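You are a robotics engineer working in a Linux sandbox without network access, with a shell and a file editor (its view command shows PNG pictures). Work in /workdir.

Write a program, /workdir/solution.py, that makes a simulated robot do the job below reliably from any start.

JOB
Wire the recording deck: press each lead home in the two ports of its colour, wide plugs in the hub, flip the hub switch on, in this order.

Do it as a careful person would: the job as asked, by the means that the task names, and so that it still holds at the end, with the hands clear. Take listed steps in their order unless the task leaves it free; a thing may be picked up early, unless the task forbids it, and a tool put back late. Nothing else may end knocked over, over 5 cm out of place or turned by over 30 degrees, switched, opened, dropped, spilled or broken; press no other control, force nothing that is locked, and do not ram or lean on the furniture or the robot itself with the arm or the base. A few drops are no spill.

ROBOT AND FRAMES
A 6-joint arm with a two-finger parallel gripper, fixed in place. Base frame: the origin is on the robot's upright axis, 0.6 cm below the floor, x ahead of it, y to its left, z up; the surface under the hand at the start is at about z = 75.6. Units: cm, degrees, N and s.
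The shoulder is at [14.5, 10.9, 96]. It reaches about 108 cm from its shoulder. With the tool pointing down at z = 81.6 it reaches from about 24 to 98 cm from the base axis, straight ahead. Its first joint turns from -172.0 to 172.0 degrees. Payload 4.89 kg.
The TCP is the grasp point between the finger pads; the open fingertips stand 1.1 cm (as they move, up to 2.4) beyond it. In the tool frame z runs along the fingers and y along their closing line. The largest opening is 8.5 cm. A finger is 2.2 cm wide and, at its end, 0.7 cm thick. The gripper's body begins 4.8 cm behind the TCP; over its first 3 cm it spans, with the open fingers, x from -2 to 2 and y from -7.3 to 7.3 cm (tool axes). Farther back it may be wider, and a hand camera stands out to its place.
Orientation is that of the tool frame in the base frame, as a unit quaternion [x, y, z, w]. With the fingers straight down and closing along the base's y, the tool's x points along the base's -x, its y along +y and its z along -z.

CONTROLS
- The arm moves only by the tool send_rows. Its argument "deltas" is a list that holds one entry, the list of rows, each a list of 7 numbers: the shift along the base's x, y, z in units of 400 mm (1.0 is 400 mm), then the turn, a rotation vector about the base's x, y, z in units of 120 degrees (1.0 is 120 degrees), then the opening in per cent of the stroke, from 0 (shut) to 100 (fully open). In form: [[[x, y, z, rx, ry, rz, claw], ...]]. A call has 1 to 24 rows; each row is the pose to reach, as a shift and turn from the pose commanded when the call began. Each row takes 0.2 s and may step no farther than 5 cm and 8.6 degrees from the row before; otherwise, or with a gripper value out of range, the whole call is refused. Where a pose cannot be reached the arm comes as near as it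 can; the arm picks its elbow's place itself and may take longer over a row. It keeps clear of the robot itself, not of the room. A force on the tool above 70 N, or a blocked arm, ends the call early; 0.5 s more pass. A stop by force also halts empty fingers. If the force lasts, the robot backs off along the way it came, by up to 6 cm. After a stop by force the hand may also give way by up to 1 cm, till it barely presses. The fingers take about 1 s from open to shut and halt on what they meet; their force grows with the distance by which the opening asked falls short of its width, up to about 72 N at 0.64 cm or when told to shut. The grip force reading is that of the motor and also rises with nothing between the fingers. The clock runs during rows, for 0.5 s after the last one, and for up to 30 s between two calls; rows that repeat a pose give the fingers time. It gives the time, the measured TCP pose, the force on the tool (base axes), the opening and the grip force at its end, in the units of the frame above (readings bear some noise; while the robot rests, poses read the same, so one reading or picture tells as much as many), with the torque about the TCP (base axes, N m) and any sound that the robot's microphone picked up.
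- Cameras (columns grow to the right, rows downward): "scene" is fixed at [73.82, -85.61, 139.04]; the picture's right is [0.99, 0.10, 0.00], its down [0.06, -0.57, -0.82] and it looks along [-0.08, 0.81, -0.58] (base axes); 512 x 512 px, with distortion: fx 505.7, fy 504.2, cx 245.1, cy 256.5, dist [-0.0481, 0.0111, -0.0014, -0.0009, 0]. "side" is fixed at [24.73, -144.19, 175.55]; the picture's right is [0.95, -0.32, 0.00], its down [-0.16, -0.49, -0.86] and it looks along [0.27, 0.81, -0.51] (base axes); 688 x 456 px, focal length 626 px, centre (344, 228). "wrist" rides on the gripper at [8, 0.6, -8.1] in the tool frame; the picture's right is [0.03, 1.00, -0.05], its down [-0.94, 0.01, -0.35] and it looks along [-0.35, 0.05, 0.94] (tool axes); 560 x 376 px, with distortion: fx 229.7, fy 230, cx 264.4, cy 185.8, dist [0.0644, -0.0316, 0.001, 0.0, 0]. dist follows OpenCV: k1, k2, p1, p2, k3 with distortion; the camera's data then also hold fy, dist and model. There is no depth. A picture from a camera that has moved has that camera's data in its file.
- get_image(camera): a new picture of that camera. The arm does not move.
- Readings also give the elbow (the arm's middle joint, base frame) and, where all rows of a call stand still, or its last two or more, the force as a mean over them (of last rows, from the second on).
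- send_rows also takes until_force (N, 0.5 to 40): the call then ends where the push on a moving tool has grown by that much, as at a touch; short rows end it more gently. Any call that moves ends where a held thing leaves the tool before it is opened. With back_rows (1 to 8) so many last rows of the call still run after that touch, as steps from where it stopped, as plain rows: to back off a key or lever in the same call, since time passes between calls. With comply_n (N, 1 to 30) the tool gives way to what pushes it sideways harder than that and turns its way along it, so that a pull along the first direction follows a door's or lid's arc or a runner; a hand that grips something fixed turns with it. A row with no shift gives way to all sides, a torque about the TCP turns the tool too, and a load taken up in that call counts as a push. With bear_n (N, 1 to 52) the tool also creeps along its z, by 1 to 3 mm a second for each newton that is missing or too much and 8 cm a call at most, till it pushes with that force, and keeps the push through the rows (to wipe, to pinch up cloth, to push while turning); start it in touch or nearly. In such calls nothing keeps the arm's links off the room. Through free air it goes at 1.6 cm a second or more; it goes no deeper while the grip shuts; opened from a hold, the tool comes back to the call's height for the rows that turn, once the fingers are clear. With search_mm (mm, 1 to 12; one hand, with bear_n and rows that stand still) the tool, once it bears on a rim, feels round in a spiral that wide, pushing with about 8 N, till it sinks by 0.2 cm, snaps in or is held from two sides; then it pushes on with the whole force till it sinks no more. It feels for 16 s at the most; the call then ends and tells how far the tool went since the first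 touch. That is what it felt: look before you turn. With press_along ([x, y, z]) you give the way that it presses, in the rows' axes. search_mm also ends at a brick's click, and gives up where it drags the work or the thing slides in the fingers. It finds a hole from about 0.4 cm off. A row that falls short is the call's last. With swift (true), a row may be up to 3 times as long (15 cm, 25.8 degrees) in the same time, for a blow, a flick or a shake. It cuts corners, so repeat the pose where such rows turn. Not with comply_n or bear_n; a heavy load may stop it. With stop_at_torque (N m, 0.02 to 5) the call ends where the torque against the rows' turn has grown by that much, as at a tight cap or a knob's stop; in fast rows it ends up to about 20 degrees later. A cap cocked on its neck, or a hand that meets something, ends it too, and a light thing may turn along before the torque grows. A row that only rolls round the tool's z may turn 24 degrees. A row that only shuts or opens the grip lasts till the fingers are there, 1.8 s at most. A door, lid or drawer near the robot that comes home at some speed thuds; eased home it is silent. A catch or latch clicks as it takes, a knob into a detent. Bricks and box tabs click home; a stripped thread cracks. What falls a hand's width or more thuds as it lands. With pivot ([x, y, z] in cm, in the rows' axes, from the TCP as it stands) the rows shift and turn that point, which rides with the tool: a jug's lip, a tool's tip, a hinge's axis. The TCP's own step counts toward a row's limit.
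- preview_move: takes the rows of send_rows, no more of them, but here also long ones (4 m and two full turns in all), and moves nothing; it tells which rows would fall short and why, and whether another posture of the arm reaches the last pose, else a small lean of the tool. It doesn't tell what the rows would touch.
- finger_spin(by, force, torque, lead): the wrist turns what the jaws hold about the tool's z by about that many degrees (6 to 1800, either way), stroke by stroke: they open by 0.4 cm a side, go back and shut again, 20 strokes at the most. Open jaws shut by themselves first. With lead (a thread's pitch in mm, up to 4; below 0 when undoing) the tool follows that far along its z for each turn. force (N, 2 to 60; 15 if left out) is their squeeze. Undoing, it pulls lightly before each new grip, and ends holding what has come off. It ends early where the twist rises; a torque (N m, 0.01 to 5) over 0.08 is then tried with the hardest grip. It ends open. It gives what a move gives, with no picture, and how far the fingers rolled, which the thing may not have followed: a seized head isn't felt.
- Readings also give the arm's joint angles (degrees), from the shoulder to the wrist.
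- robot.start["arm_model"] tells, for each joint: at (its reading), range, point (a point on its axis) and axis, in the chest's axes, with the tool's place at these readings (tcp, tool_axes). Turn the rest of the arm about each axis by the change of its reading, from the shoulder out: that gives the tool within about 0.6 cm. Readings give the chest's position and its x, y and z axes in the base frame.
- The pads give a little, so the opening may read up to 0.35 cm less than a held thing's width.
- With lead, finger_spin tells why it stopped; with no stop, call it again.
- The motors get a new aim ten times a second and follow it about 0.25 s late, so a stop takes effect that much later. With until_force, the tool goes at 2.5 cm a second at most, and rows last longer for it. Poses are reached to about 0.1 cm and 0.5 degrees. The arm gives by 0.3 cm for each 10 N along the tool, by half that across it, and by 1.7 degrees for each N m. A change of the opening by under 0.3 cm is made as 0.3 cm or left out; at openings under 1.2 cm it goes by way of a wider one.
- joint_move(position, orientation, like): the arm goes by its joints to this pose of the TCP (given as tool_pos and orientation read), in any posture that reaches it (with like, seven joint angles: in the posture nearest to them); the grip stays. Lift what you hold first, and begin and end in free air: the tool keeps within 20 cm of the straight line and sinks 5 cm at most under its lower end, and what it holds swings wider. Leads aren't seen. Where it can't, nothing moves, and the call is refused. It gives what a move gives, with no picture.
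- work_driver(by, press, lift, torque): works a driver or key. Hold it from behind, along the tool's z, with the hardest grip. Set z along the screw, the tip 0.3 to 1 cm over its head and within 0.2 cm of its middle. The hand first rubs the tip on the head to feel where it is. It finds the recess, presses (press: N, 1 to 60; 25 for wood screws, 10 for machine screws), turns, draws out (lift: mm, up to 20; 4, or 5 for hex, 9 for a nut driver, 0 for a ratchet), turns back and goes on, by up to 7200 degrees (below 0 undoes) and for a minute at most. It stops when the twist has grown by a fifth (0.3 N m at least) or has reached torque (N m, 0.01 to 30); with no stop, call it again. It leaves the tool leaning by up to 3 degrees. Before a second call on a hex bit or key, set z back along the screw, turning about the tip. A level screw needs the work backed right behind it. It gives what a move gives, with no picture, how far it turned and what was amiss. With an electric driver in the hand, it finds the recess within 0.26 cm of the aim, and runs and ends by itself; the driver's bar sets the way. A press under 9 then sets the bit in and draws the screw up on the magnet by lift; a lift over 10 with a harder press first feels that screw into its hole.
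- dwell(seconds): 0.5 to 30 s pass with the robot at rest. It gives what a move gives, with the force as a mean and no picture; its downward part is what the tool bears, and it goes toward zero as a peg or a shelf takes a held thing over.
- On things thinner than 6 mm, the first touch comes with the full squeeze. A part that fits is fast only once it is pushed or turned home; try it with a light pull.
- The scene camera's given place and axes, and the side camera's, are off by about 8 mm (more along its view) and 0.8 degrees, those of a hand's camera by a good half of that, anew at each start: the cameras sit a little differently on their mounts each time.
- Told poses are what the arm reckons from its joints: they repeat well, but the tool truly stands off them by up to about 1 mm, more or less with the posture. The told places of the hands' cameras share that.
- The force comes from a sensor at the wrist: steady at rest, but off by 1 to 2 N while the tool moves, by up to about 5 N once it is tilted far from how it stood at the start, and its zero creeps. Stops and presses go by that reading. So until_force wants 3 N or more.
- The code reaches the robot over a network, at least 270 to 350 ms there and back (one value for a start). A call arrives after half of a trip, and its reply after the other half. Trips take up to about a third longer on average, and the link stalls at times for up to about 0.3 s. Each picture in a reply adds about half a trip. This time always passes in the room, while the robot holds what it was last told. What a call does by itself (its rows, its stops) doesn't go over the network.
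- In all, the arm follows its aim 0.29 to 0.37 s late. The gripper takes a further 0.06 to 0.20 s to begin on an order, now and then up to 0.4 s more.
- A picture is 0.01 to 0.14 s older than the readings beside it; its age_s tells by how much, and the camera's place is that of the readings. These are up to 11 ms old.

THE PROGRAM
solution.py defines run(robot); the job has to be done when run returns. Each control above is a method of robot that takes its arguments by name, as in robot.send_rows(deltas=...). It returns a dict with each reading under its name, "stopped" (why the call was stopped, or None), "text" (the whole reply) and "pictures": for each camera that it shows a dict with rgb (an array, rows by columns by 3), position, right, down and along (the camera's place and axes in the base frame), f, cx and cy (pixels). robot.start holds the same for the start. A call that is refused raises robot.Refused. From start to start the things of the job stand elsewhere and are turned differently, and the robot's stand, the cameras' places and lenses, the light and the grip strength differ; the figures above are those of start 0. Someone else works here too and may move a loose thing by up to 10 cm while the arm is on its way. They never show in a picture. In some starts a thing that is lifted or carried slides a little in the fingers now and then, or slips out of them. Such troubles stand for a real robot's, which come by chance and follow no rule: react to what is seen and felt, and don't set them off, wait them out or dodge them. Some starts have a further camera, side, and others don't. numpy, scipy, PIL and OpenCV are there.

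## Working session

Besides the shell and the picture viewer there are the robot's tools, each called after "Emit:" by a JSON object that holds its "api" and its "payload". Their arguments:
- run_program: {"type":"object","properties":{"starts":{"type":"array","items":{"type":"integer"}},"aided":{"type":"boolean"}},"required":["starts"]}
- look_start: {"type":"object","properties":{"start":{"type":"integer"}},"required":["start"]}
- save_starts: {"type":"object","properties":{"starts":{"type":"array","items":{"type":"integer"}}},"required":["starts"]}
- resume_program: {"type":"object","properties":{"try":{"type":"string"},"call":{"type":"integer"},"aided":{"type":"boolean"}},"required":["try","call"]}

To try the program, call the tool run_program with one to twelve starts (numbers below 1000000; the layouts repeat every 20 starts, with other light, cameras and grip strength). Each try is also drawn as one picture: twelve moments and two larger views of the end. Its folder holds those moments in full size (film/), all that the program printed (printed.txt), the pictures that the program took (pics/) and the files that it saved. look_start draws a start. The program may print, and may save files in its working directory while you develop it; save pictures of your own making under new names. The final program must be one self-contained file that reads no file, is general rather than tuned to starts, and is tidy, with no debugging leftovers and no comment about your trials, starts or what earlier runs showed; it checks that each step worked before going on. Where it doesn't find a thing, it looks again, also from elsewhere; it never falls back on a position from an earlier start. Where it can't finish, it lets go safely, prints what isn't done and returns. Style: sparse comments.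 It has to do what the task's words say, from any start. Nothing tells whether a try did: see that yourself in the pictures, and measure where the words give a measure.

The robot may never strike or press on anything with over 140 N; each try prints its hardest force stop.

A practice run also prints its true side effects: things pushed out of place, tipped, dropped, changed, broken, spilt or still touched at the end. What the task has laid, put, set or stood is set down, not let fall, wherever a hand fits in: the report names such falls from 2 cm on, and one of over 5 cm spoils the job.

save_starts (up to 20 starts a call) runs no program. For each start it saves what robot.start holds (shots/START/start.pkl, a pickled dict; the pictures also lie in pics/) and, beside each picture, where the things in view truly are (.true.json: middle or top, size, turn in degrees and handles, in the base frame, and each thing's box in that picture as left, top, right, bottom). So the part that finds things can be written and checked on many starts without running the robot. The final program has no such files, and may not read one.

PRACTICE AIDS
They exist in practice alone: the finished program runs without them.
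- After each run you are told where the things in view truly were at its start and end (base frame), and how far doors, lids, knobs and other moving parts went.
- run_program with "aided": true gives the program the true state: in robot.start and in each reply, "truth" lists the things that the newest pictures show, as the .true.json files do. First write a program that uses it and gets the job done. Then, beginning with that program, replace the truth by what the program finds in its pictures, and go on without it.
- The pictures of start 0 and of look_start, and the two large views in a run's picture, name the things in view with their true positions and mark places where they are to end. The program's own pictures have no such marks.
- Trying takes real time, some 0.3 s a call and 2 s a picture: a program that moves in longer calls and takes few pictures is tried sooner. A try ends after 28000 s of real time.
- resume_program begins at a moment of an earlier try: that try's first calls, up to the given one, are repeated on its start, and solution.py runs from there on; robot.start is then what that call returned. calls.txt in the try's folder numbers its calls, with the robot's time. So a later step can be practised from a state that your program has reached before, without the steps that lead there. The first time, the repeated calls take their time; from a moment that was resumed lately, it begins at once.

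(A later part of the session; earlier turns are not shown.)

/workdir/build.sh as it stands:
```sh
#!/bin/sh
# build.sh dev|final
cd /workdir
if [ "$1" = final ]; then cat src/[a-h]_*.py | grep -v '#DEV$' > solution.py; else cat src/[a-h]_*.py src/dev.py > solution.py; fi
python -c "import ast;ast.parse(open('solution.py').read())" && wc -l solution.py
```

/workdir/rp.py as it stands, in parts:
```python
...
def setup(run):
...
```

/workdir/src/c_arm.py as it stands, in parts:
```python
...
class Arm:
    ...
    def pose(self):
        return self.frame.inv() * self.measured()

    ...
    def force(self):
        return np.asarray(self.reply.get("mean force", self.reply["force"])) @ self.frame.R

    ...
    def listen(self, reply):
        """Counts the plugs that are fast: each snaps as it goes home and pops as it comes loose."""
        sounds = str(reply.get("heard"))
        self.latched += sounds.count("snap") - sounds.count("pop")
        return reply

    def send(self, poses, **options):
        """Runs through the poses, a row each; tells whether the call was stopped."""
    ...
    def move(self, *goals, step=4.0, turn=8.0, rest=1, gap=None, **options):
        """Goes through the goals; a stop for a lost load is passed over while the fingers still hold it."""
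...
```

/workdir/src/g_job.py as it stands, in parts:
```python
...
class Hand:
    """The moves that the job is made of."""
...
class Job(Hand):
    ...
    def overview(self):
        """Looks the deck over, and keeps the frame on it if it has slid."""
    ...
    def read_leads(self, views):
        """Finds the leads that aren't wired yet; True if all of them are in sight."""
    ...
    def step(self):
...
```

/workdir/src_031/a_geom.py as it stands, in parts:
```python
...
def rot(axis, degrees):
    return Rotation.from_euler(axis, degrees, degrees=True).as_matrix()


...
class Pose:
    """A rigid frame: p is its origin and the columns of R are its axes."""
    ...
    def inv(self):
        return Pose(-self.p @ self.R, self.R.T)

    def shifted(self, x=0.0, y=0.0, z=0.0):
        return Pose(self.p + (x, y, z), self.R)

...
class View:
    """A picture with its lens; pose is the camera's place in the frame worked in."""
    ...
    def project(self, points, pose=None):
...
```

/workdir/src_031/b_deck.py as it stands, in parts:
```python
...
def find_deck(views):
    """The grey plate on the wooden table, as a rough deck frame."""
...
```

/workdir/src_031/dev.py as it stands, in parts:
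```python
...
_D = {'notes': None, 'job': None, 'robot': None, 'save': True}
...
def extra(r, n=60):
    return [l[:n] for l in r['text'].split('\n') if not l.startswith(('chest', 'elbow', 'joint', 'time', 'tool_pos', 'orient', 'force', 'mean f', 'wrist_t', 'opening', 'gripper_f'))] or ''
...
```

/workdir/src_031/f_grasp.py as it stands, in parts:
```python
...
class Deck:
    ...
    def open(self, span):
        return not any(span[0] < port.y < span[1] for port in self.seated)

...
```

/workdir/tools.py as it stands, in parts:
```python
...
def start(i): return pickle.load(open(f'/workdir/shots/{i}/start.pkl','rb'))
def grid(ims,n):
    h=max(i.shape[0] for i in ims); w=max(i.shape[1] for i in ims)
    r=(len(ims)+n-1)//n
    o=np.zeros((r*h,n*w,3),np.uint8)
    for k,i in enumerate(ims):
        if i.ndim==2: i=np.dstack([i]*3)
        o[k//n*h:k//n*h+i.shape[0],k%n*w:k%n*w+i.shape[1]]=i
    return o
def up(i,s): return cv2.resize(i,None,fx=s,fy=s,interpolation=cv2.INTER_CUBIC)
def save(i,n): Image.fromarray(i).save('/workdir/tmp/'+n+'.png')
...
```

```bash
cd /workdir && cat rp.py tools.py ed.py sm.py; sed -n 1,104p src/a_geom.py
```

```text
from tools import *
import sys,time,glob
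class Stop(Exception): pass
class Replay:
    class Refused(Exception): pass
    def __init__(s,run,upto=10**9):
        s.L=log(run); s.start=s.L[0][2]; s.i=0; s.upto=upto
    def get(s,i):
        r=dict(s.L[i][2])
        if r.get('pictures'): r['pictures']={c:{**p,'rgb':cv2.imdecode(p['rgb'],1)} for c,p in r['pictures'].items()}
        return r
    def __getattr__(s,name):
        def call(**kw):
            s.i+=1
            if s.i>s.upto or s.i>=len(s.L): raise Stop
            assert s.L[s.i][0]==name,(s.i,name,s.L[s.i][0])
            return s.get(s.i)
        return call
exec(open('/workdir/solution.py').read())
_D['notes']=sys.stdout; _D['save']=False
def sheet(run,kind,n,lo=0,hi=10**9,scale=1,every=1):
    fs=[f for f in sorted(glob.glob(f'/workdir/runs/{run}/d*.jpg')) if any(k in f for k in kind.split()) and lo<=int(f.split('/')[-1][1:5])<=hi][::every]
    ims=[]
    for f in fs:
        im=np.array(Image.open(f)); im=cv2.resize(im,None,fx=scale,fy=scale,interpolation=cv2.INTER_AREA)
        if 'round' not in f: cv2.putText(im,f.split('/')[-1][1:5],(3,12),0,.4,(255,255,255))
        ims.append(im)
    return grid(ims,n)
import os,re
def setup(run):
    R=Replay(run); arm=Arm.__new__(Arm); arm.latched=0; arm.cast=0; c=f'/workdir/runs/{run}/cal.pkl'
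    C=pickle.load(open(c,'rb')); arm.mount_fix=Pose(*C['fix']); arm.told_mount=Pose(*C['told']); NV=7 if int(run[:3])>15 else 4
    ports=[Port(k,LEADS[k][int(abs(y)>HUB_HALF)],y) for k,y in C['ports']]
    deck=Deck(Pose(),ports)
    def view(i):
        n,p,Rm,seated=[f for f in C['frames'] if f[0]<=i+2*NV-2][-1]
        deck.frame=arm.frame=Pose(p,Rm); deck.seated={ports[k] for k in seated}
        r=R.get(i); v=View(r['pictures']['wrist']); arm.reply=[x[2] for x in R.L[:i] if 'opening' in x[2]][-1]; v.gap=arm.reply['opening']; return arm.place(v)
    rounds=[int(x) for x in re.findall(r'round \d+ call (\d+)',open(f'/workdir/runs/{run}/notes.txt').read())]
    view.all=lambda c:[view(i) for i in range(c-2*NV+2,c+1,2)]
    return R,arm,deck,view,rounds
def stack(*ims):
    o=np.zeros((sum(i.shape[0] for i in ims),max(i.shape[1] for i in ims),3),np.uint8); y=0
    for i in ims: o[y:y+i.shape[0],:i.shape[1]]=i; y+=i.shape[0]
    return o
def from_pics(run,call):
    """views of a round from the pics folder (no log needed)"""
    C=pickle.load(open(f'/workdir/runs/{run}/cal.pkl','rb')); arm=Arm.__new__(Arm); arm.latched=0; arm.cast=0; arm.mount_fix=Pose(*C['fix']); arm.told_mount=Pose(*C['told'])
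    ports=[Port(k,LEADS[k][int(abs(y)>HUB_HALF)],y) for k,y in C['ports']]
    n,p,Rm,seated=[f for f in C['frames'] if f[0]==call][0]; arm.frame=Pose(p,Rm); deck=Deck(arm.frame,ports); deck.seated={ports[k] for k in seated}
    t=int(re.search(rf'call {call} t (\d+)',open(f'/workdir/runs/{run}/notes.txt').read())[1])
    fs=sorted([(int(os.path.basename(f).split('_')[0]),f) for f in glob.glob(f'/workdir/runs/{run}/pics/*_wrist.png')]); vs=[]
    for _,f in [x for x in fs if x[0]<=t+1][-7:]:
        v=View({**json.load(open(f[:-3]+'json')),'rgb':np.array(Image.open(f))[...,:3]}); v.gap=8.5; vs.append(arm.place(v))
    return arm,deck,vs
import pickle, numpy as np, cv2, json
from PIL import Image
def start(i): return pickle.load(open(f'/workdir/shots/{i}/start.pkl','rb'))
def grid(ims,n):
    h=max(i.shape[0] for i in ims); w=max(i.shape[1] for i in ims)
    r=(len(ims)+n-1)//n
    o=np.zeros((r*h,n*w,3),np.uint8)
    for k,i in enumerate(ims):
        if i.ndim==2: i=np.dstack([i]*3)
        o[k//n*h:k//n*h+i.shape[0],k%n*w:k%n*w+i.shape[1]]=i
    return o
def up(i,s): return cv2.resize(i,None,fx=s,fy=s,interpolation=cv2.INTER_CUBIC)
def save(i,n): Image.fromarray(i).save('/workdir/tmp/'+n+'.png')
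def K(p): return np.array([[p['f'],0,p['cx']],[0,p.get('fy',p['f']),p['cy']],[0,0,1.]])
def Rc(p): return np.array([p['right'],p['down'],p['along']],float)
def ray(p,uv):
    n=cv2.undistortPoints(np.array(uv,float).reshape(-1,1,2),K(p),np.array(p.get('dist',np.zeros(5)),float)).reshape(-1,2)
    return np.c_[n,np.ones(len(n))]@Rc(p)
def onz(p,uv,z):
    d=ray(p,uv); o=np.array(p['position']); return o+d*((z-o[2])/d[:,2:3])
def log(run): return pickle.load(open(f'/workdir/runs/{run}/log.pkl','rb'))
def pics(L,c='wrist'): return [r['pictures'][c] for n,k,r in L[1:] if c in r.get('pictures',{})]
def u8(x): return np.clip(np.nan_to_num(x),0,255).astype(np.uint8)
def rep(name,old,new,count=1):
    p=f'/workdir/src/{name}.py'; s=open(p).read()
    assert old in s,('missing',old[:60])
    open(p,'w').write(s.replace(old,new,count))
def span(name,first,until,new):
    p=f'/workdir/src/{name}.py'; s=open(p).read()
    a=s.index(first); b=s.index(until,a+1) if until else len(s)
    open(p,'w').write(s[:a]+new+s[b:])
import sys,glob,re
def summary(d):
    t=open(d+'/notes.txt').read(); out=[]
    for r in re.split(r'\nround ',t)[1:]:
        call=r.split()[2]; m=re.search(r'-> (\w+) (\w+)(.*)',r)
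        if not m: out.append(f'{call}:end'); continue
        s=m[1][0]+m[2][0].upper()
        if m[1]=='move': s+=f"{float(m[3].strip(' []').split()[1]):.0f}"
        g=re.search(r'grasp cost (\S+) firm (\w+) body (\w+)',r)
        if g: s+=('' if g[2]=='True' else 'b' if g[3]=='True' else 'c')+(f'{float(g[1]):.1f}' if float(g[1])>.7 else '')
        if 'PART' in r: s+='P'
        if 'snap' in r: s+='+'
        s+='J'*r.count(' jab ')+'D'*r.count(' drawn ')+'E'*r.count(' eased ')+'H'*r.count(' hooked ')+'U'*r.count(' pulled ')
        if 'pop' in r: s+='POP'
        if 'search' in r: s+='S'
        if ' lever ' in r: s+='L'
        if 'flip True' in r: s+='f'
        if 'rolled' in r: s+='R'
        if 'blocked' in r: s+='K'
        if 'snagged' in r: s+='G'
        if 'rise stopped' in r: s+='^'
        if 'thud' in r: s+='THUD'
        if re.search(r'carried.*stopped',r): s+='#'
        if 'aside' in r: s+='>'
        if 'FAILED' in r:
            last=[l.split()[0] for l in r.split('FAILED')[0].strip().split('\n') if l.split()[0] not in('aside','carried')][-1]
            s=f'{call}:{s}!{last}'
        elif '+' not in s: s=f'{call}:{s}'
        out.append(s)
    print(d.split('/')[-1],' '.join(out),'EXC' if 'Traceback' in t else '',open(d+'/printed.txt').read().strip()[-80:])
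import os
for d in sorted(glob.glob(f'/workdir/runs/{sys.argv[1]}*'),key=lambda d:int(d.split('start')[-1])):
    if os.path.exists(d+'/notes.txt'): summary(d)
"""Wire the recording deck: seat the twelve plugs in their ports, then slide the hub switch on.

Lengths are in cm. The deck frame has its origin on the deck's top under the middle of the
row of ports, x into the ports, y along the row and z up.
"""
from collections import Counter, namedtuple
from functools import lru_cache
from itertools import permutations, product

import cv2
import numpy as np
from scipy import ndimage
from scipy.optimize import least_squares
from scipy.spatial import cKDTree
from scipy.spatial.transform import Rotation

DECK_Z = 76.4
DECK_SIZE = (33.0, 63.0)
DECK_THICK = 1.2
FACE_FROM_MIDDLE = 10.5
NEAR_EDGE = -26.2


def rot(axis, degrees):
    return Rotation.from_euler(axis, degrees, degrees=True).as_matrix()


def rotvec(vector):
    return cv2.Rodrigues(np.asarray(vector, float))[0]


def wrap(degrees):
    return (degrees + 180) % 360 - 180


class Pose:
    """A rigid frame: p is its origin and the columns of R are its axes."""

    def __init__(self, p=(0, 0, 0), R=np.eye(3)):
        self.p, self.R = np.array(p, float), np.array(R, float)

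    def __call__(self, points):
        return np.asarray(points, float) @ self.R.T + self.p

    def __mul__(self, other):
        return Pose(self(other.p), self.R @ other.R)

    def inv(self):
        return Pose(-self.p @ self.R, self.R.T)

    def shifted(self, x=0.0, y=0.0, z=0.0):
        return Pose(self.p + (x, y, z), self.R)

    @property
    def yaw(self):
        return np.degrees(np.arctan2(self.R[1, 0], self.R[0, 0]))


def between(start, goal, step, turn):
    """Poses on the way to the goal, at most so many cm and degrees apart."""
    spin = Rotation.from_matrix(goal.R @ start.R.T).as_rotvec()
    count = int(max(np.linalg.norm(goal.p - start.p) / step, np.degrees(np.linalg.norm(spin)) / turn)) + 1
    return [Pose(start.p + t * (goal.p - start.p), rotvec(t * spin) @ start.R)
            for t in np.arange(1, count + 1) / count]


def lattice(xs, ys, zs):
    return np.stack(np.meshgrid(xs, ys, zs, indexing="ij"), -1).squeeze()


def sample(image, uv, outside=0.0):
    flat = uv.reshape(-1, 2).astype(np.float32)
    count = len(flat)
    flat = np.resize(flat, (count // 1024 + 1, 1024, 2))
    values = cv2.remap(image, flat, None, cv2.INTER_LINEAR, borderValue=(outside,) * 4)
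    values = values.reshape((-1,) + image.shape[2:])[:count]
    return values.reshape(uv.shape[:-1] + image.shape[2:])


class View:
    """A picture with its lens; pose is the camera's place in the frame worked in."""

    def __init__(self, picture):
        self.rgb = np.asarray(picture["rgb"], np.float32)
        axes = np.array([picture["right"], picture["down"], picture["along"]], float).T
        self.told = Pose(picture["position"], Rotation.from_matrix(axes).as_matrix())
        self.pose = self.told
        self.focal = np.array([picture["f"], picture.get("fy", picture["f"])], float)
        self.centre = np.array([picture["cx"], picture["cy"]], float)
        self.dist = np.array(picture.get("dist", np.zeros(5)), float)
        self.clear = np.ones(self.rgb.shape[:2], np.float32)

    def project(self, points, pose=None):
        pose = pose or self.pose
        q = (np.asarray(points, float) - pose.p) @ pose.R
        depth = np.maximum(q[..., 2], 1e-3)
        x, y = q[..., 0] / depth, q[..., 1] / depth
        k1, k2, p1, p2, k3 = self.dist
        r2 = np.minimum(x * x + y * y, 2.6)
        gain = 1 + r2 * (k1 + r2 * (k2 + r2 * k3))
        x, y = np.clip(x, -9, 9), np.clip(y, -9, 9)
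        u = x * gain + 2 * p1 * x * y + p2 * (r2 + 2 * x * x)
        v = y * gain + 2 * p2 * x * y + p1 * (r2 + 2 * y * y)
        return np.stack([u, v], -1) * self.focal + self.centre
```

```bash
cd /workdir && cat > src/x17.py <<'E'
def _refs(arm, port):
    r = arm.listen(arm.robot.get_image(camera='scene'))
    return {q['name']: np.array(q['centre']) for q in r['truth'] if 'plug' in q['name'] and 'round' not in q['name']}
def push2(self, home, tip):
    arm = self.arm
    port = min(self.deck.ports, key=lambda p: abs(p.y - home.p[1]))
    latched, F0 = arm.latched, arm.frame
    own = f'{port.kind.name} {port.colour} plug'
    A = {k: F0.inv()(v) for k, v in _refs(arm, port).items()}
    A = {k: v for k, v in A.items() if k != own and v[2] > 2 and v[0] > -2}
    print(list(A))
    def track():
        T = _refs(arm, port); ks = [k for k in A if k in T]
        a = np.array([A[k][:2] for k in ks]); b = np.array([F0.inv()(T[k])[:2] for k in ks])
        da, db = a - a.mean(0), b - b.mean(0)
        R = rot('z', np.degrees(np.arctan2((da[:, 0] * db[:, 1] - da[:, 1] * db[:, 0]).sum(), (da * db).sum())))
        S = Pose((*(b.mean(0) - R[:2, :2] @ a.mean(0)), 0), R)
        arm.frame = F0 * S
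        return S((0, port.y, 0)) - (0, port.y, 0), S.yaw, (arm.frame.inv()(T[own]) - (0, port.y, 0) if own in T else None)
    last = np.zeros(3)
    def trial(rows, z=0):
        nonlocal last
        o = home.shifted(-0.63, 0, z)
        arm.move(o.shifted(-1.2), step=0.5, rest=0)
        arm.move(o.shifted(rows[0]), step=0.3 if rows[0] > -1 else 0.7, rest=2)
        t0 = arm.reply['time']
        arm.send([o.shifted(k) for k in (*rows[1:], rows[-1])], swift=bool(abs(np.diff(rows)).max() > 4.95))
        e, f, h, t = arm.pose.p - o.p, arm.force.round(0), extra(arm.reply, 28), arm.reply['time'] - t0
        s, yaw, p = track()
        print(rows, z, f't {t:.2f}', 'end', e, f, 'moved', (s - last)[:2], f'at {s[0]:.1f} {yaw:.1f}', 'plug', p, h, flush=True); last = s
        if arm.latched > latched:
            arm.move(arm.pose); arm.move(arm.pose.shifted(-s[0] + 0.7), step=0.25)
            for k in range(3):
                if arm.latched <= latched: break
                here = arm.pose
                arm.move(here, rest=2); arm.send([here.shifted(-3 - 3 * k), here.shifted(-3), here.shifted(-3)], swift=k > 0)
            last, yaw, p = track()
            print('      out', k, arm.latched - latched, last, flush=True)
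            if arm.latched > latched: raise LookupError
        return last[0]
    for rows in PROFILES:
        if trial(*rows) > 7: break
    raise LookupError
Hand.push = push2
PROFILES = [((-2.3, 2.0, 1.05),), ((-2.3, 2.6, 1.2),), ((-4.1, 2.9, 1.45),), ((-2.4, 2.5, 2.5),), ((-7.8, -2.9, 2.0, 1.05),), ((-0.1, 3, 1.2),), ((-0.1, 4.8, 0.5, 1.5),), ((-4, 4, 1.5),), ((-2.07, 1.93, 0.93),), ((-2.3, 2.0, 1.05), -0.1), ((-1, 2.5, 1.05),)]
def experiment(job):
    job.read_leads(job.overview()); job.step()
E
python mkres.py x17 1 031_start17:359
```

```text
Traceback (most recent call last):
  File "/workdir/mkres.py", line 7, in <module>
    n,p,R,seated=[f for f in C['frames'] if f[0]==c][0]
                 ~~~~~~~~~~~~~~~~~~~~~~~~~~~~~~~~~~~^^^
IndexError: list index out of range
```

Emit:
{"api": "resume_program", "payload": {"try": "031_start17", "call": 358, "aided": true}}

```text
start 17: the program ran to its end; ended at 1950 s after 618 calls; force stops 0; side effects: none; picture: runs/039_start17/film.png
truly, at the start (base frame, cm): red lead middle [67.0, 9.1, 76.4]; wide red plug middle [74.3, 16.2, 76.6], turned -69.0 degrees; narrow red plug middle [77.3, 14.1, 76.6], turned -49.0 degrees; yellow lead middle [59.8, 44.1, 76.4]; wide yellow plug middle [71.5, 43.4, 76.6], turned -108.0 degrees; narrow yellow plug middle [69.1, 41.5, 76.6], turned -81.0 degrees; green lead middle [69.5, -6.7, 76.6]; wide green plug middle [80.5, -2.0, 76.6], turned -79.0 degrees; narrow green plug middle [80.0, -9.6, 76.6], turned -83.0 degrees; white lead middle [64.3, 22.7, 76.4]; wide white plug middle [74.6, 27.4, 76.6], turned -84.0 degrees; narrow white plug middle [75.7, 19.4, 76.6], turned -90.0 degrees; orange lead middle [65.5, -2.8, 76.4]; round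 orange plug middle [74.1, 5.2, 76.7], turned -49.0 degrees; round orange plug middle [76.3, 0.0, 76.7], turned -58.0 degrees; blue lead middle [62.8, 31.7, 76.4]
truly, at the end (base frame, cm): red lead middle [67.1, 8.9, 76.4]; wide red plug middle [74.4, 16.2, 76.6], turned -63.0 degrees; narrow red plug middle [77.2, 14.1, 76.6], turned -50.0 degrees; yellow lead middle [62.6, 26.6, 77.3]; wide yellow plug middle [76.7, 24.8, 78.5], turned 103.0 degrees; narrow yellow plug middle [63.0, 40.6, 76.6], turned 160.0 degrees; green lead middle [65.4, 27.2, 78.3]; wide green plug middle [75.8, 28.1, 78.5], turned 102.0 degrees; narrow green plug middle [74.8, 33.9, 78.5], turned 105.0 degrees; white lead middle [64.7, 1.7, 76.5]; wide white plug middle [74.9, 7.2, 76.6], turned -80.0 degrees; narrow white plug middle [75.9, -0.2, 76.6], turned -76.0 degrees; orange lead middle [69.0, -7.7, 76.5]; round orange plug middle [78.8, -1.7, 76.7], turned -72.0 degrees; round orange plug middle [79.9, -5.8, 76.7], turned -62.0 degrees; blue lead middle [67.2, -10.2, 76.4]
EXC
```

```bash
cd /workdir; grep "^round" runs/031_start17/notes.txt | sed -n 6,14p; python mkres.py x17 1 031_start17:360
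```

```text
round 5 call 201 t 438 seated 0 latched 0 slid 0.0
round 6 call 234 t 496 seated 1 latched 1 slid 0.0
round 7 call 268 t 558 seated 2 latched 2 slid 0.3
round 8 call 298 t 634 seated 2 latched 2 slid 0.3
round 9 call 326 t 696 seated 2 latched 2 slid 0.3
round 10 call 360 t 762 seated 3 latched 3 slid 0.3
round 11 call 444 t 913 seated 3 latched 3 slid 1.6
round 12 call 528 t 1062 seated 3 latched 3 slid 2.9
round 13 call 550 t 1107 seated 3 latched 3 slid 0.4
1910 solution.py
```

Emit:
{"api": "resume_program", "payload": {"try": "031_start17", "call": 359, "aided": true}}

```text
start 17: the program ran to its end; ended at 824 s after 39 calls; force stops 0; side effects: rd yellow b is still touched; picture: runs/040_start17/film.png
truly, at the start (base frame, cm): red lead middle [67.0, 9.1, 76.4]; wide red plug middle [74.3, 16.2, 76.6], turned -69.0 degrees; narrow red plug middle [77.3, 14.1, 76.6], turned -49.0 degrees; yellow lead middle [59.8, 44.1, 76.4]; wide yellow plug middle [71.5, 43.4, 76.6], turned -108.0 degrees; narrow yellow plug middle [69.1, 41.5, 76.6], turned -81.0 degrees; green lead middle [69.5, -6.7, 76.6]; wide green plug middle [80.5, -2.0, 76.6], turned -79.0 degrees; narrow green plug middle [80.0, -9.6, 76.6], turned -83.0 degrees; white lead middle [64.3, 22.7, 76.4]; wide white plug middle [74.6, 27.4, 76.6], turned -84.0 degrees; narrow white plug middle [75.7, 19.4, 76.6], turned -90.0 degrees; orange lead middle [65.5, -2.8, 76.4]; round orange plug middle [74.1, 5.2, 76.7], turned -49.0 degrees; round orange plug middle [76.3, 0.0, 76.7], turned -58.0 degrees; blue lead middle [62.8, 31.7, 76.4]
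truly, at the end (base frame, cm): red lead middle [64.6, 6.9, 76.4]; wide red plug middle [71.4, 15.2, 76.6], turned -52.0 degrees; narrow red plug middle [73.1, 13.8, 76.6], turned -38.0 degrees; yellow lead middle [59.0, 28.4, 77.7]; wide yellow plug middle [71.5, 23.9, 78.5], turned 110.0 degrees; narrow yellow plug middle [65.8, 39.0, 78.6], turned 100.0 degrees; green lead middle [59.0, 27.0, 77.4]; wide green plug middle [70.4, 27.1, 78.5], turned 110.0 degrees; narrow green plug middle [68.2, 32.7, 78.5], turned 107.0 degrees; white lead middle [64.0, -0.2, 76.5]; wide white plug middle [73.2, 6.7, 76.6], turned -71.0 degrees; narrow white plug middle [75.5, -0.9, 76.6], turned -74.0 degrees; orange lead middle [68.8, -9.5, 76.5]; round orange plug middle [77.5, -2.1, 76.7], turned -59.0 degrees; round orange plug middle [79.5, -6.4, 76.7], turned -59.0 degrees; blue lead middle [67.3, -12.2, 76.4]
['wide yellow plug', 'wide green plug', 'narrow green plug']
(-2.3, 2.0, 1.05) 0 t 1.50 end [ 1.25 -0.03 -0.  ] [ 5.  2. -2.] moved [0.57 0.  ] at 0.6 -0.6 plug [-1.41  0.01  2.52] ['heard: snap']
      out 2 1 [-8.5  -0.02  0.  ]
EXC
```

```bash
cd /workdir && python - <<'E'
s=open('src/x17.py').read()
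s=s.replace("def trial(rows, z=0):","def trial(rows, z=0, y=0, yaw=0):").replace("o = home.shifted(-0.63, 0, z)","o = (Pose((0.4, port.y, 0), rot('z', yaw)) * Pose((-0.4, -port.y, 0)) * home).shifted(-0.63, y, z); z = (z, y, yaw)")
a=s.index("            arm.move(arm.pose); arm.move(arm.pose.shifted(-s[0]"); b=s.index("            last, yaw, p = track()")
s=s[:a]+"""            arm.move(arm.pose); here = arm.pose.shifted(-s[0])
            arm.move(here.shifted(-0.3), step=0.2)
            for k in range(4):
                if arm.latched <= latched: break
                arm.move(here, step=0.3, rest=2); arm.send([here.shifted(-2 - 2 * k), here.shifted(-2), here.shifted(-2)], swift=k > 1)
"""+s[b:]
a=s.index("PROFILES = "); b=s.index("def experiment")
s=s[:a]+"""B = (-2.3, 2.0, 1.05)
PROFILES = [(B,), ((-4.1, 2.9, 1.45),), ((-3.1, 2.4, 1.25),), ((-2.3, 2.6, 1.2),), (B, -0.15), (B, 0.15), (B, 0, 0.12), (B, 0, -0.12), (B, 0, 0, 2), (B, 0, 0, -2), (B,),
    ((-2.3, 1.6, 0.8),), ((-1.2, 2.0, 0.9),), ((-0.1, 3, 1.2),), ((-0.1, 2.2, 0.9),), ((-7.8, -2.9, 2.0, 0.8),), (B,), ((-4.1, 2.9, 1.45),), (B,)]
"""+s[b:]
s=s.replace("> 7: break","> 9: break")
open('src/x17.py','w').write(s)
E
grep "^round" runs/038_start4/notes.txt | sed -n 6,14p; python mkres.py x17 1 038_start4:323
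```

```text
round 5 call 201 t 452 seated 0 latched 0 slid 0.0
round 6 call 240 t 524 seated 1 latched 1 slid 0.2
round 7 call 284 t 605 seated 2 latched 2 slid 0.4
round 8 call 323 t 672 seated 3 latched 3 slid 0.4
round 9 call 387 t 791 seated 3 latched 3 slid 5.7
1910 solution.py
```

Emit:
{"api": "resume_program", "payload": {"try": "038_start4", "call": 322, "aided": true}}

```text
start 4: the program ran to its end; ended at 763 s after 61 calls; force stops 0; side effects: rd white a is still touched; picture: runs/041_start4/film.png
truly, at the start (base frame, cm): red lead middle [60.5, 23.1, 77.1]; wide red plug middle [67.6, 33.0, 77.4], turned -44.0 degrees; narrow red plug middle [72.4, 20.9, 77.4], turned -92.0 degrees; yellow lead middle [51.7, 52.3, 77.1]; wide yellow plug middle [63.0, 55.3, 77.4], turned -79.0 degrees; narrow yellow plug middle [61.7, 52.1, 77.4], turned -73.0 degrees; green lead middle [60.6, 9.2, 77.4]; wide green plug middle [71.6, 6.8, 77.4], turned -119.0 degrees; narrow green plug middle [68.8, 1.6, 77.4], turned -124.0 degrees; white lead middle [55.8, 33.6, 77.1]; wide white plug middle [64.1, 39.0, 77.4], turned -77.0 degrees; narrow white plug middle [67.6, 35.9, 77.4], turned -72.0 degrees; orange lead middle [60.2, 11.5, 77.2]; round orange plug middle [69.5, 14.7, 77.5], turned -85.0 degrees; round orange plug middle [72.2, 13.5, 77.5], turned -75.0 degrees; blue lead middle [53.1, 45.6, 77.2]
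truly, at the end (base frame, cm): red lead middle [68.8, 2.9, 77.4]; wide red plug middle [80.1, 1.1, 77.4], turned 100.0 degrees; narrow red plug middle [77.8, 10.5, 77.7], turned 116.0 degrees; yellow lead middle [54.3, 51.9, 77.1]; wide yellow plug middle [64.8, 55.3, 77.4], turned -77.0 degrees; narrow yellow plug middle [65.1, 52.6, 77.4], turned -76.0 degrees; green lead middle [64.8, 40.5, 78.2]; wide green plug middle [76.0, 41.5, 79.3], turned 113.0 degrees; narrow green plug middle [73.7, 47.2, 79.3], turned 112.0 degrees; white lead middle [73.7, 18.5, 77.7]; wide white plug middle [81.9, 25.4, 79.3], turned -68.0 degrees; narrow white plug middle [85.0, 20.4, 79.3], turned -66.0 degrees; orange lead middle [52.2, 51.9, 77.3]; round orange plug middle [62.7, 49.5, 77.5], turned 89.0 degrees; round orange plug middle [63.8, 56.6, 77.5], turned 103.0 degrees; blue lead middle [65.9, 2.2, 76.9]
['wide green plug', 'narrow green plug', 'narrow white plug']
(-2.3, 2.0, 1.05) (0, 0, 0) t 1.60 end [ 1.22  0.05 -0.06] [ 5.  1. -3.] moved [ 0.57 -0.01] at 0.6 0.5 plug [-1.21  0.06  2.34] ['heard: snap']
      out 0 0 [ 0.57 -0.01  0.  ]
(-4.1, 2.9, 1.45) (0, 0, 0) t 1.70 end [1.46 0.   0.05] [ 1.  0. -0.] moved [1.78 0.06] at 2.4 2.2 plug [-2.26  0.09  2.34] 
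(-3.1, 2.4, 1.25) (0, 0, 0) t 1.50 end [1.25 0.03 0.08] [ 1.  1. -1.] moved [1.39 0.08] at 3.7 3.6 plug [-2.23  0.01  2.34] 
(-2.3, 2.6, 1.2) (0, 0, 0) t 1.60 end [ 1.17 -0.    0.02] [1. 1. 0.] moved [1.53 0.16] at 5.3 5.2 plug [-2.51  0.03  2.34] 
(-2.3, 2.0, 1.05) (-0.15, 0, 0) t 1.50 end [ 1.02 -0.01 -0.29] [ 0. -0. -7.] moved [0.76 0.05] at 6.0 5.9 plug [-2.    0.05  1.84] 
(-2.3, 2.0, 1.05) (0.15, 0, 0) t 1.50 end [ 1.02 -0.   -0.02] [ 1.  0. -1.] moved [1.11 0.2 ] at 7.1 6.6 plug [-2.4  -0.06  2.44] 
(-2.3, 2.0, 1.05) (0, 0.12, 0) t 1.60 end [ 0.98 -0.03  0.04] [ 1.  0. -1.] moved [0.98 0.16] at 8.1 7.5 plug [-2.37  0.08  2.34] 
(-2.3, 2.0, 1.05) (0, -0.12, 0) t 1.60 end [ 1.   -0.01  0.02] [ 1.  1. -0.] moved [0.98 0.24] at 9.1 8.6 plug [-2.37 -0.17  2.34] 
EXC
```

```bash
cd /workdir && python - <<'E'
s=open('src/x17.py').read()
s=s.replace("return {q['name']: np.array(q['centre'])","_D['tilt'] = {q['name']: q.get('tilt') for q in r['truth']}\n    return {q['name']: np.array(q['centre'])")
a=s.index("        o = (Pose((0.4"); b=s.index("        t0 = arm.reply")
s=s[:a]+"""        for x in np.arange(-1.1, 1.5, 0.2):
            arm.move(home.shifted(x), step=0.3, rest=1)
            if arm.force[0] < -4: break
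        onset = arm.pose.p[0] - home.p[0] + arm.force[0] / 30
        _, _, p = track(); print(f'   onset {onset:.2f}', arm.pose.p - home.p, arm.force.round(0), p, _D['tilt'].get(own))
        o = (Pose((0.4, port.y, 0), rot('z', yaw)) * Pose((-0.4, -port.y, 0)) * home).shifted(onset, y, z); z = (z, y, yaw)
        arm.move(o.shifted(rows[0]), step=0.3 if rows[0] > -1 else 0.7, rest=2)
"""+s[b:]
s=s.replace("'plug', p, h,","'plug', p, _D['tilt'].get(own), h,")
a=s.index("PROFILES = "); b=s.index("def experiment")
s=s[:a]+"""PROFILES = [((-0.2, 3, 1.2),), ((-0.2, 2.2, 1.0),), (B, 0.1), (B, 0.2), ((-1.2, 2.0, 0.9), 0.1), ((-2.3, 1.6, 0.8), 0.1), ((-4.1, 2.9, 1.45), 0.2), (B, 0.3), (B, 0), (B, -0.1)]
"""+s[b:]
open('src/x17.py','w').write(s)
E
python mkres.py x17 1 038_start4:323
```

```text
1910 solution.py
```

Emit:
{"api": "resume_program", "payload": {"try": "038_start4", "call": 322, "aided": true}}

```text
start 4: the program ran to its end; ended at 850 s after 126 calls; force stops 0; side effects: rd white a is still touched; picture: runs/042_start4/film.png
truly, at the start (base frame, cm): red lead middle [60.5, 23.1, 77.1]; wide red plug middle [67.6, 33.0, 77.4], turned -44.0 degrees; narrow red plug middle [72.4, 20.9, 77.4], turned -92.0 degrees; yellow lead middle [51.7, 52.3, 77.1]; wide yellow plug middle [63.0, 55.3, 77.4], turned -79.0 degrees; narrow yellow plug middle [61.7, 52.1, 77.4], turned -73.0 degrees; green lead middle [60.6, 9.2, 77.4]; wide green plug middle [71.6, 6.8, 77.4], turned -119.0 degrees; narrow green plug middle [68.8, 1.6, 77.4], turned -124.0 degrees; white lead middle [55.8, 33.6, 77.1]; wide white plug middle [64.1, 39.0, 77.4], turned -77.0 degrees; narrow white plug middle [67.6, 35.9, 77.4], turned -72.0 degrees;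 orange lead middle [60.2, 11.5, 77.2]; round orange plug middle [69.5, 14.7, 77.5], turned -85.0 degrees; round orange plug middle [72.2, 13.5, 77.5], turned -75.0 degrees; blue lead middle [53.1, 45.6, 77.2]
truly, at the end (base frame, cm): red lead middle [69.2, 2.8, 77.5]; wide red plug middle [80.6, 1.0, 77.4], turned 100.0 degrees; narrow red plug middle [78.2, 10.5, 77.7], turned 117.0 degrees; yellow lead middle [54.3, 51.8, 77.1]; wide yellow plug middle [64.8, 55.1, 77.4], turned -77.0 degrees; narrow yellow plug middle [65.1, 52.4, 77.4], turned -76.0 degrees; green lead middle [64.6, 40.2, 78.2]; wide green plug middle [75.8, 41.1, 79.3], turned 113.0 degrees; narrow green plug middle [73.6, 46.8, 79.3], turned 111.0 degrees; white lead middle [73.3, 18.3, 77.7]; wide white plug middle [81.6, 25.2, 79.0], turned -69.0 degrees; narrow white plug middle [84.6, 19.8, 79.3], turned -66.0 degrees; orange lead middle [52.3, 51.7, 77.3]; round orange plug middle [62.7, 49.3, 77.5], turned 89.0 degrees; round orange plug middle [63.9, 56.4, 77.5], turned 103.0 degrees; blue lead middle [66.3, 2.1, 77.0]
['wide green plug', 'narrow green plug', 'narrow white plug']
   onset -0.79 [-0.63 -0.    0.  ] [-4.  1. -0.] [-1.89 -0.02  2.34] 90
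(-0.2, 3, 1.2) (0, 0, 0) t 1.50 end [ 1.1  -0.   -0.05] [ 1.  1. -1.] moved [ 1.14 -0.02] at 1.1 0.8 plug [-2.09  0.07  2.34] 90 
   onset -0.79 [-0.59 -0.03 -0.04] [-6.  2.  1.] [-1.9   0.02  2.34] 90
(-0.2, 2.2, 1.0) (0, 0, 0) t 1.50 end [ 1.22  0.05 -0.07] [ 9.  2. -3.] moved [0.57 0.04] at 1.7 1.4 plug [-1.43  0.03  2.34] 91 ['heard: snap']
      out 0 0 [1.71 0.02 0.  ]
   onset -0.81 [-0.58  0.01  0.  ] [-7.  2.  0.] [-1.84  0.04  2.24] 93
(-2.3, 2.0, 1.05) (0.1, 0, 0) t 1.60 end [ 1.17  0.02 -0.19] [ 6.  3. -3.] moved [0.84 0.02] at 2.5 2.1 plug [-1.76  0.01  2.14] 96 
   onset -0.82 [-0.61  0.02 -0.09] [-6.  0. -2.] [-1.86  0.04  2.14] 95
(-2.3, 2.0, 1.05) (0.2, 0, 0) t 1.50 end [ 0.89 -0.   -0.28] [-0.  0. -7.] moved [0.76 0.05] at 3.3 3.0 plug [-2.02 -0.03  2.14] 96 
   onset -0.77 [-0.55  0.01 -0.1 ] [-7.  1. -3.] [-1.89  0.04  2.14] 96
(-1.2, 2.0, 0.9) (0.1, 0, 0) t 1.60 end [ 0.75 -0.02 -0.22] [ 1.  2. -5.] moved [0.65 0.11] at 4.0 3.7 plug [-2.04 -0.06  2.14] 96 
   onset -0.63 [-0.41 -0.01 -0.12] [-7.  1. -2.] [-1.82 -0.03  2.14] 96
(-2.3, 1.6, 0.8) (0.1, 0, 0) t 1.50 end [ 0.79  0.02 -0.25] [ 4.  1. -5.] moved [0.55 0.06] at 4.5 4.4 plug [-1.83  0.01  2.14] 97 
   onset -0.65 [-0.46 -0.01 -0.06] [-6.  2. -1.] [-1.93  0.04  2.14] 95
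(-4.1, 2.9, 1.45) (0.2, 0, 0) t 1.50 end [ 1.35 -0.03  0.02] [ 1.  1. -1.] moved [1.34 0.05] at 5.8 5.6 plug [-2.22  0.11  2.44] 97 
   onset -0.50 [-0.23  0.02 -0.09] [-8.  3. -1.] [-1.81  0.07  2.14] 96
(-2.3, 2.0, 1.05) (0.3, 0, 0) t 1.70 end [ 0.94 -0.05 -0.35] [-0.  2. -8.] moved [0.87 0.08] at 6.7 6.3 plug [-2.08 -0.02  2.14] 96 
   onset -0.43 [-0.23  0.   -0.06] [-6.  3. -1.] [-1.86  0.    2.14] 96
(-2.3, 2.0, 1.05) (0, 0, 0) t 1.60 end [ 0.95 -0.1  -0.19] [ 0.  1. -5.] moved [0.96 0.08] at 7.7 7.1 plug [-2.09  0.    2.04] 99 
   onset -0.48 [-0.22 -0.02 -0.14] [-8.  4. -1.] [-1.88  0.    2.04] 97
(-2.3, 2.0, 1.05) (-0.1, 0, 0) t 1.70 end [ 0.96 -0.09 -0.06] [ 1.  1. -2.] moved [0.96 0.05] at 8.6 7.9 plug [-2.19  0.09  2.04] 98 
EXC
```

```bash
cd /workdir && python - <<'E'
s=open('src/x17.py').read()
s=s.replace("        nonlocal last\n","""        nonlocal last, home
        arm.move(home.shifted(-2), step=0.5, rest=2)
        _, _, p = track(); tilt = _D['tilt'].get(own) - 90
        if abs(tilt) > 1:
            c = p + (2, port.y, 0)
            home = Pose((c[0], c[1], 2.34), rot('y', tilt)) * Pose(-c) * home
            arm.move(home.shifted(-2), step=0.5, rest=2); print('   level', p, tilt, '->', track()[2], _D['tilt'].get(own))
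""")
a=s.index("PROFILES = "); b=s.index("def experiment")
s=s[:a]+"""PROFILES = [((-2.3, 1.7, 1.4),), ((-0.2, 1.8, 1.8),), ((-3.4, 1.4, 1.4),), ((-1.2, 1.6, 1.4),), ((-0.4, 1.5, 1.4),), ((-3.6, 1.2, 1.2),), ((-2.3, 2.0, 2.0),), ((-2.3, 1.3, 1.2),), ((-6, 1.4, 1.4),), ((-2.3, 1.7, 1.4),)]
"""+s[b:]
open('src/x17.py','w').write(s)
E
python mkres.py x17 1 038_start4:323; cat src/x17.py | sed -n 18,60p
```

```text
1910 solution.py
        S = Pose((*(b.mean(0) - R[:2, :2] @ a.mean(0)), 0), R)
        arm.frame = F0 * S
        return S((0, port.y, 0)) - (0, port.y, 0), S.yaw, (arm.frame.inv()(T[own]) - (0, port.y, 0) if own in T else None)
    last = np.zeros(3)
    def trial(rows, z=0, y=0, yaw=0):
        nonlocal last, home
        arm.move(home.shifted(-2), step=0.5, rest=2)
        _, _, p = track(); tilt = _D['tilt'].get(own) - 90
        if abs(tilt) > 1:
            c = p + (2, port.y, 0)
            home = Pose((c[0], c[1], 2.34), rot('y', tilt)) * Pose(-c) * home
            arm.move(home.shifted(-2), step=0.5, rest=2); print('   level', p, tilt, '->', track()[2], _D['tilt'].get(own))
        for x in np.arange(-1.1, 1.5, 0.2):
            arm.move(home.shifted(x), step=0.3, rest=1)
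            if arm.force[0] < -4: break
        onset = arm.pose.p[0] - home.p[0] + arm.force[0] / 30
        _, _, p = track(); print(f'   onset {onset:.2f}', arm.pose.p - home.p, arm.force.round(0), p, _D['tilt'].get(own))
        o = (Pose((0.4, port.y, 0), rot('z', yaw)) * Pose((-0.4, -port.y, 0)) * home).shifted(onset, y, z); z = (z, y, yaw)
        arm.move(o.shifted(rows[0]), step=0.3 if rows[0] > -1 else 0.7, rest=2)
        t0 = arm.reply['time']
        arm.send([o.shifted(k) for k in (*rows[1:], rows[-1])], swift=bool(abs(np.diff(rows)).max() > 4.95))
        e, f, h, t = arm.pose.p - o.p, arm.force.round(0), extra(arm.reply, 28), arm.reply['time'] - t0
        s, yaw, p = track()
        print(rows, z, f't {t:.2f}', 'end', e, f, 'moved', (s - last)[:2], f'at {s[0]:.1f} {yaw:.1f}', 'plug', p, _D['tilt'].get(own), h, flush=True); last = s
        if arm.latched > latched:
            arm.move(arm.pose); here = arm.pose.shifted(-s[0])
            arm.move(here.shifted(-0.3), step=0.2)
            for k in range(4):
                if arm.latched <= latched: break
                arm.move(here, step=0.3, rest=2); arm.send([here.shifted(-2 - 2 * k), here.shifted(-2), here.shifted(-2)], swift=k > 1)
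            last, yaw, p = track()
            print('      out', k, arm.latched - latched, last, flush=True)
            if arm.latched > latched: raise LookupError
        return last[0]
    for rows in PROFILES:
        if trial(*rows) > 9: break
    raise LookupError
Hand.push = push2
B = (-2.3, 2.0, 1.05)
PROFILES = [((-2.3, 1.7, 1.4),), ((-0.2, 1.8, 1.8),), ((-3.4, 1.4, 1.4),), ((-1.2, 1.6, 1.4),), ((-0.4, 1.5, 1.4),), ((-3.6, 1.2, 1.2),), ((-2.3, 2.0, 2.0),), ((-2.3, 1.3, 1.2),), ((-6, 1.4, 1.4),), ((-2.3, 1.7, 1.4),)]
def experiment(job):
    job.read_leads(job.overview()); job.step()
```

Emit:
{"api": "resume_program", "payload": {"try": "038_start4", "call": 322, "aided": true}}

```text
start 4: the program ran to its end; ended at 909 s after 159 calls; force stops 0; side effects: rd white a is still touched; picture: runs/043_start4/film.png
truly, at the start (base frame, cm): red lead middle [60.5, 23.1, 77.1]; wide red plug middle [67.6, 33.0, 77.4], turned -44.0 degrees; narrow red plug middle [72.4, 20.9, 77.4], turned -92.0 degrees; yellow lead middle [51.7, 52.3, 77.1]; wide yellow plug middle [63.0, 55.3, 77.4], turned -79.0 degrees; narrow yellow plug middle [61.7, 52.1, 77.4], turned -73.0 degrees; green lead middle [60.6, 9.2, 77.4]; wide green plug middle [71.6, 6.8, 77.4], turned -119.0 degrees; narrow green plug middle [68.8, 1.6, 77.4], turned -124.0 degrees; white lead middle [55.8, 33.6, 77.1]; wide white plug middle [64.1, 39.0, 77.4], turned -77.0 degrees; narrow white plug middle [67.6, 35.9, 77.4], turned -72.0 degrees; orange lead middle [60.2, 11.5, 77.2]; round orange plug middle [69.5, 14.7, 77.5], turned -85.0 degrees; round orange plug middle [72.2, 13.5, 77.5], turned -75.0 degrees; blue lead middle [53.1, 45.6, 77.2]
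truly, at the end (base frame, cm): red lead middle [69.4, 3.0, 77.7]; wide red plug middle [80.7, 1.3, 77.4], turned 101.0 degrees; narrow red plug middle [78.6, 10.5, 77.7], turned 115.0 degrees; yellow lead middle [53.5, 51.8, 77.1]; wide yellow plug middle [64.1, 55.1, 77.4], turned -78.0 degrees; narrow yellow plug middle [64.3, 52.4, 77.4], turned -76.0 degrees; green lead middle [62.7, 40.0, 78.2]; wide green plug middle [73.9, 40.6, 79.3], turned 111.0 degrees; narrow green plug middle [71.9, 46.3, 79.3], turned 110.0 degrees; white lead middle [69.6, 14.8, 78.0]; wide white plug middle [74.0, 22.5, 79.2], turned -69.0 degrees; narrow white plug middle [82.3, 19.1, 79.3], turned -65.0 degrees; orange lead middle [51.7, 51.9, 77.3]; round orange plug middle [62.1, 49.0, 77.5], turned 87.0 degrees; round orange plug middle [63.3, 56.4, 77.5], turned 102.0 degrees; blue lead middle [66.4, 2.3, 77.1]
g', 'narrow white plug']
   onset -0.73 [-0.51  0.05 -0.01] [-6.  0.  0.] [-1.76  0.05  2.34] 89
(-2.3, 1.7, 1.4) (0, 0, 0) t 1.60 end [ 1.36  0.02 -0.07] [ 1.  3. -1.] moved [ 1.08 -0.03] at 1.1 1.4 plug [-1.72  0.11  2.34] 91 
   onset -0.83 [-0.66 -0.01 -0.04] [-5.  2.  1.] [-1.96 -0.03  2.34] 91
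(-0.2, 1.8, 1.8) (0, 0, 0) t 1.60 end [ 1.57  0.05 -0.04] [-6.  2.  0.] moved [0.67 0.05] at 1.7 1.9 plug [-1.25  0.08  2.34] 91 ['heard: snap']
      out 0 0 [1.75 0.02 0.  ]
   onset -0.78 [-0.63  0.02 -0.06] [-5.  0. -2.] [-1.91 -0.04  2.34] 91
(-3.4, 1.4, 1.4) (0, 0, 0) t 1.60 end [ 1.28  0.01 -0.11] [-2.  2. -1.] moved [0.91 0.08] at 2.7 3.2 plug [-1.74  0.06  2.24] 92 
   level [-3.36 -0.07  2.44] 2 -> [-3.45 -0.04  2.24] 90
   onset -0.81 [-0.66 -0.01  0.08] [-4.  1.  3.] [-1.97  0.02  2.34] 90
(-1.2, 1.6, 1.4) (0, 0, 0) t 1.60 end [1.18 0.02 0.  ] [-7.  2.  2.] moved [0.29 0.02] at 2.9 3.4 plug [-1.21  0.01  2.34] 91 ['heard: snap']
      out 0 0 [2.95 0.11 0.  ]
   onset -0.75 [-0.55 -0.    0.  ] [-6.  0.  2.] [-1.94  0.03  2.34] 91
(-0.4, 1.5, 1.4) (0, 0, 0) t 1.60 end [ 1.23  0.02 -0.01] [-4.  3.  1.] moved [0.74 0.02] at 3.7 4.2 plug [-1.64  0.06  2.34] 91 
   level [-3.34  0.    2.24] 2 -> [-3.47 -0.06  2.34] 89
   onset -0.78 [-0.55  0.04 -0.02] [-7.  2.  1.] [-1.86  0.03  2.34] 89
(-3.6, 1.2, 1.2) (0, 0, 0) t 1.60 end [ 0.98  0.03 -0.07] [-5.  2.  1.] moved [0.64 0.05] at 4.3 5.0 plug [-1.77  0.02  2.34] 90 
   onset -0.75 [-0.57  0.   -0.07] [-5.  1. -1.] [-1.96  0.09  2.34] 90
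(-2.3, 2.0, 2.0) (0, 0, 0) t 1.50 end [ 1.76  0.04 -0.15] [-6.  2.  0.] moved [0.87 0.08] at 5.2 5.7 plug [-1.25  0.07  2.24] 92 ['heard: snap']
      out 0 0 [5.26 0.27 0.  ]
   level [-3.51 -0.07  2.34] 3 -> [-3.51 -0.07  2.34] 90
   onset -0.77 [-0.55  0.02 -0.06] [-6.  1.  1.] [-1.99  0.01  2.34] 89
(-2.3, 1.3, 1.2) (0, 0, 0) t 1.60 end [ 0.9   0.02 -0.08] [-9.  1.  1.] moved [0. 0.] at 5.3 5.9 plug [-1.32  0.08  2.34] 90 ['heard: snap']
      out 0 0 [5.26 0.27 0.  ]
   onset -0.75 [-0.56  0.01 -0.11] [-6.  1. -1.] [-1.99  0.01  2.34] 91
(-6, 1.4, 1.4) (0, 0, 0) t 1.50 end [ 1.15  0.04 -0.16] [-5.  1. -1.] moved [0.7  0.03] at 6.0 6.3 plug [-1.7   0.13  2.24] 92 
   level [-3.44  0.03  2.44] 2 -> [-3.54  0.07  2.34] 90
   onset -0.71 [-0.5   0.05 -0.01] [-6.  1.  2.] [-1.92  0.1   2.34] 90
(-2.3, 1.7, 1.4) (0, 0, 0) t 1.50 end [ 1.19  0.06 -0.04] [-6.  1.  1.] moved [0.38 0.09] at 6.3 6.7 plug [-1.36  0.03  2.34] 91 ['heard: snap']
      out 0 0 [6.34 0.38 0.  ]
EXC
```

```bash
cd /workdir && ./build.sh dev && cat > t18.py <<'E'
from rp import *
ims=[]
for i in range(20):
    s=start(i); vs=[View(s['pictures'][c]) for c in ('scene','wrist')]
    F=find_deck(vs)
    print(i,F.p.round(1),round(F.yaw),[round(float(np.linalg.norm(F((0,y,0))[:2]-(0,0))),1) for y in (-27,-9,0,9,27)])
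    v=vs[0]; q=v.project(F((5,0,3))); im=np.uint8(v.rgb).copy()
    ims.append(cv2.getRectSubPix(im,(260,300),(float(q[0]),float(q[1]))))
save(grid(ims,5),'a')
E
python t18.py; python - <<'E'
import sys; sys.path.insert(0,'/workdir')
from rp import *
R,arm,deck,view,rounds=setup('038_start31')
idx=[i for i,(n,k,r) in enumerate(R.L) if n=='get_image'][-4:]
ims=[]
for i in idx:
    v=view(i); im=up(np.uint8(v.rgb),1.5)
    for z,c in((5.0,(0,255,0)),(5.8,(255,0,255))):
        for x in (0,3,6):
            for y in (-10.8,0,10.8):
                q=v.project(np.array([x,y,z]))*1.5; cv2.circle(im,(int(q[0]),int(q[1])),2,c,-1)
    ims.append(im)
save(grid(ims,2),'b')
E
```

```text
1910 solution.py
0 [ 86.5 -18.3  76.4] -13 [92.0, 88.7, 88.4, 89.1, 92.9]
1 [ 78.1 -12.6  76.4] -6 [85.1, 80.1, 79.1, 79.0, 82.0]
2 [88.7 -8.5 76.4] -9 [91.5, 89.0, 89.1, 90.1, 94.6]
3 [49.1 61.4 76.4] 46 [80.6, 78.2, 78.6, 79.9, 85.4]
4 [74.  31.1 76.4] 15 [81.1, 79.5, 80.2, 81.9, 88.0]
5 [74.8 -0.5 76.4] -2 [79.0, 75.1, 74.8, 75.5, 80.0]
6 [69.2 27.2 76.4] 11 [74.5, 73.3, 74.3, 76.5, 83.5]
7 [80.3  6.6 76.4] 2 [83.8, 80.7, 80.6, 81.5, 86.2]
8 [78.6 -5.6 76.4] -10 [80.4, 78.3, 78.8, 80.4, 86.2]
9 [86.2 -4.5 76.4] -10 [87.4, 85.8, 86.4, 87.9, 93.4]
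10 [80.1  7.8 76.4] 7 [85.5, 81.2, 80.5, 80.8, 84.4]
11 [85.8 18.6 76.4] 15 [93.0, 88.7, 87.8, 87.9, 90.7]
12 [48.9 59.9 76.4] 49 [80.9, 77.5, 77.3, 78.2, 82.9]
13 [80.4 11.3 76.4] 5 [84.4, 81.3, 81.2, 82.2, 86.8]
14 [82.1 12.3 76.4] 6 [86.1, 83.1, 83.1, 84.0, 88.6]
15 [74.9  0.1 76.4] 6 [82.3, 76.4, 74.9, 74.5, 76.9]
16 [50.1 62.5 76.4] 48 [83.1, 80.1, 80.1, 81.0, 85.8]
17 [78.9 20.5 76.4] 12 [84.5, 81.5, 81.5, 82.5, 87.2]
18 [ 78.6 -12.   76.4] -10 [83.2, 79.8, 79.5, 80.3, 84.8]
19 [86.1 11.7 76.4] 2 [88.3, 86.5, 86.9, 88.3, 93.7]
```

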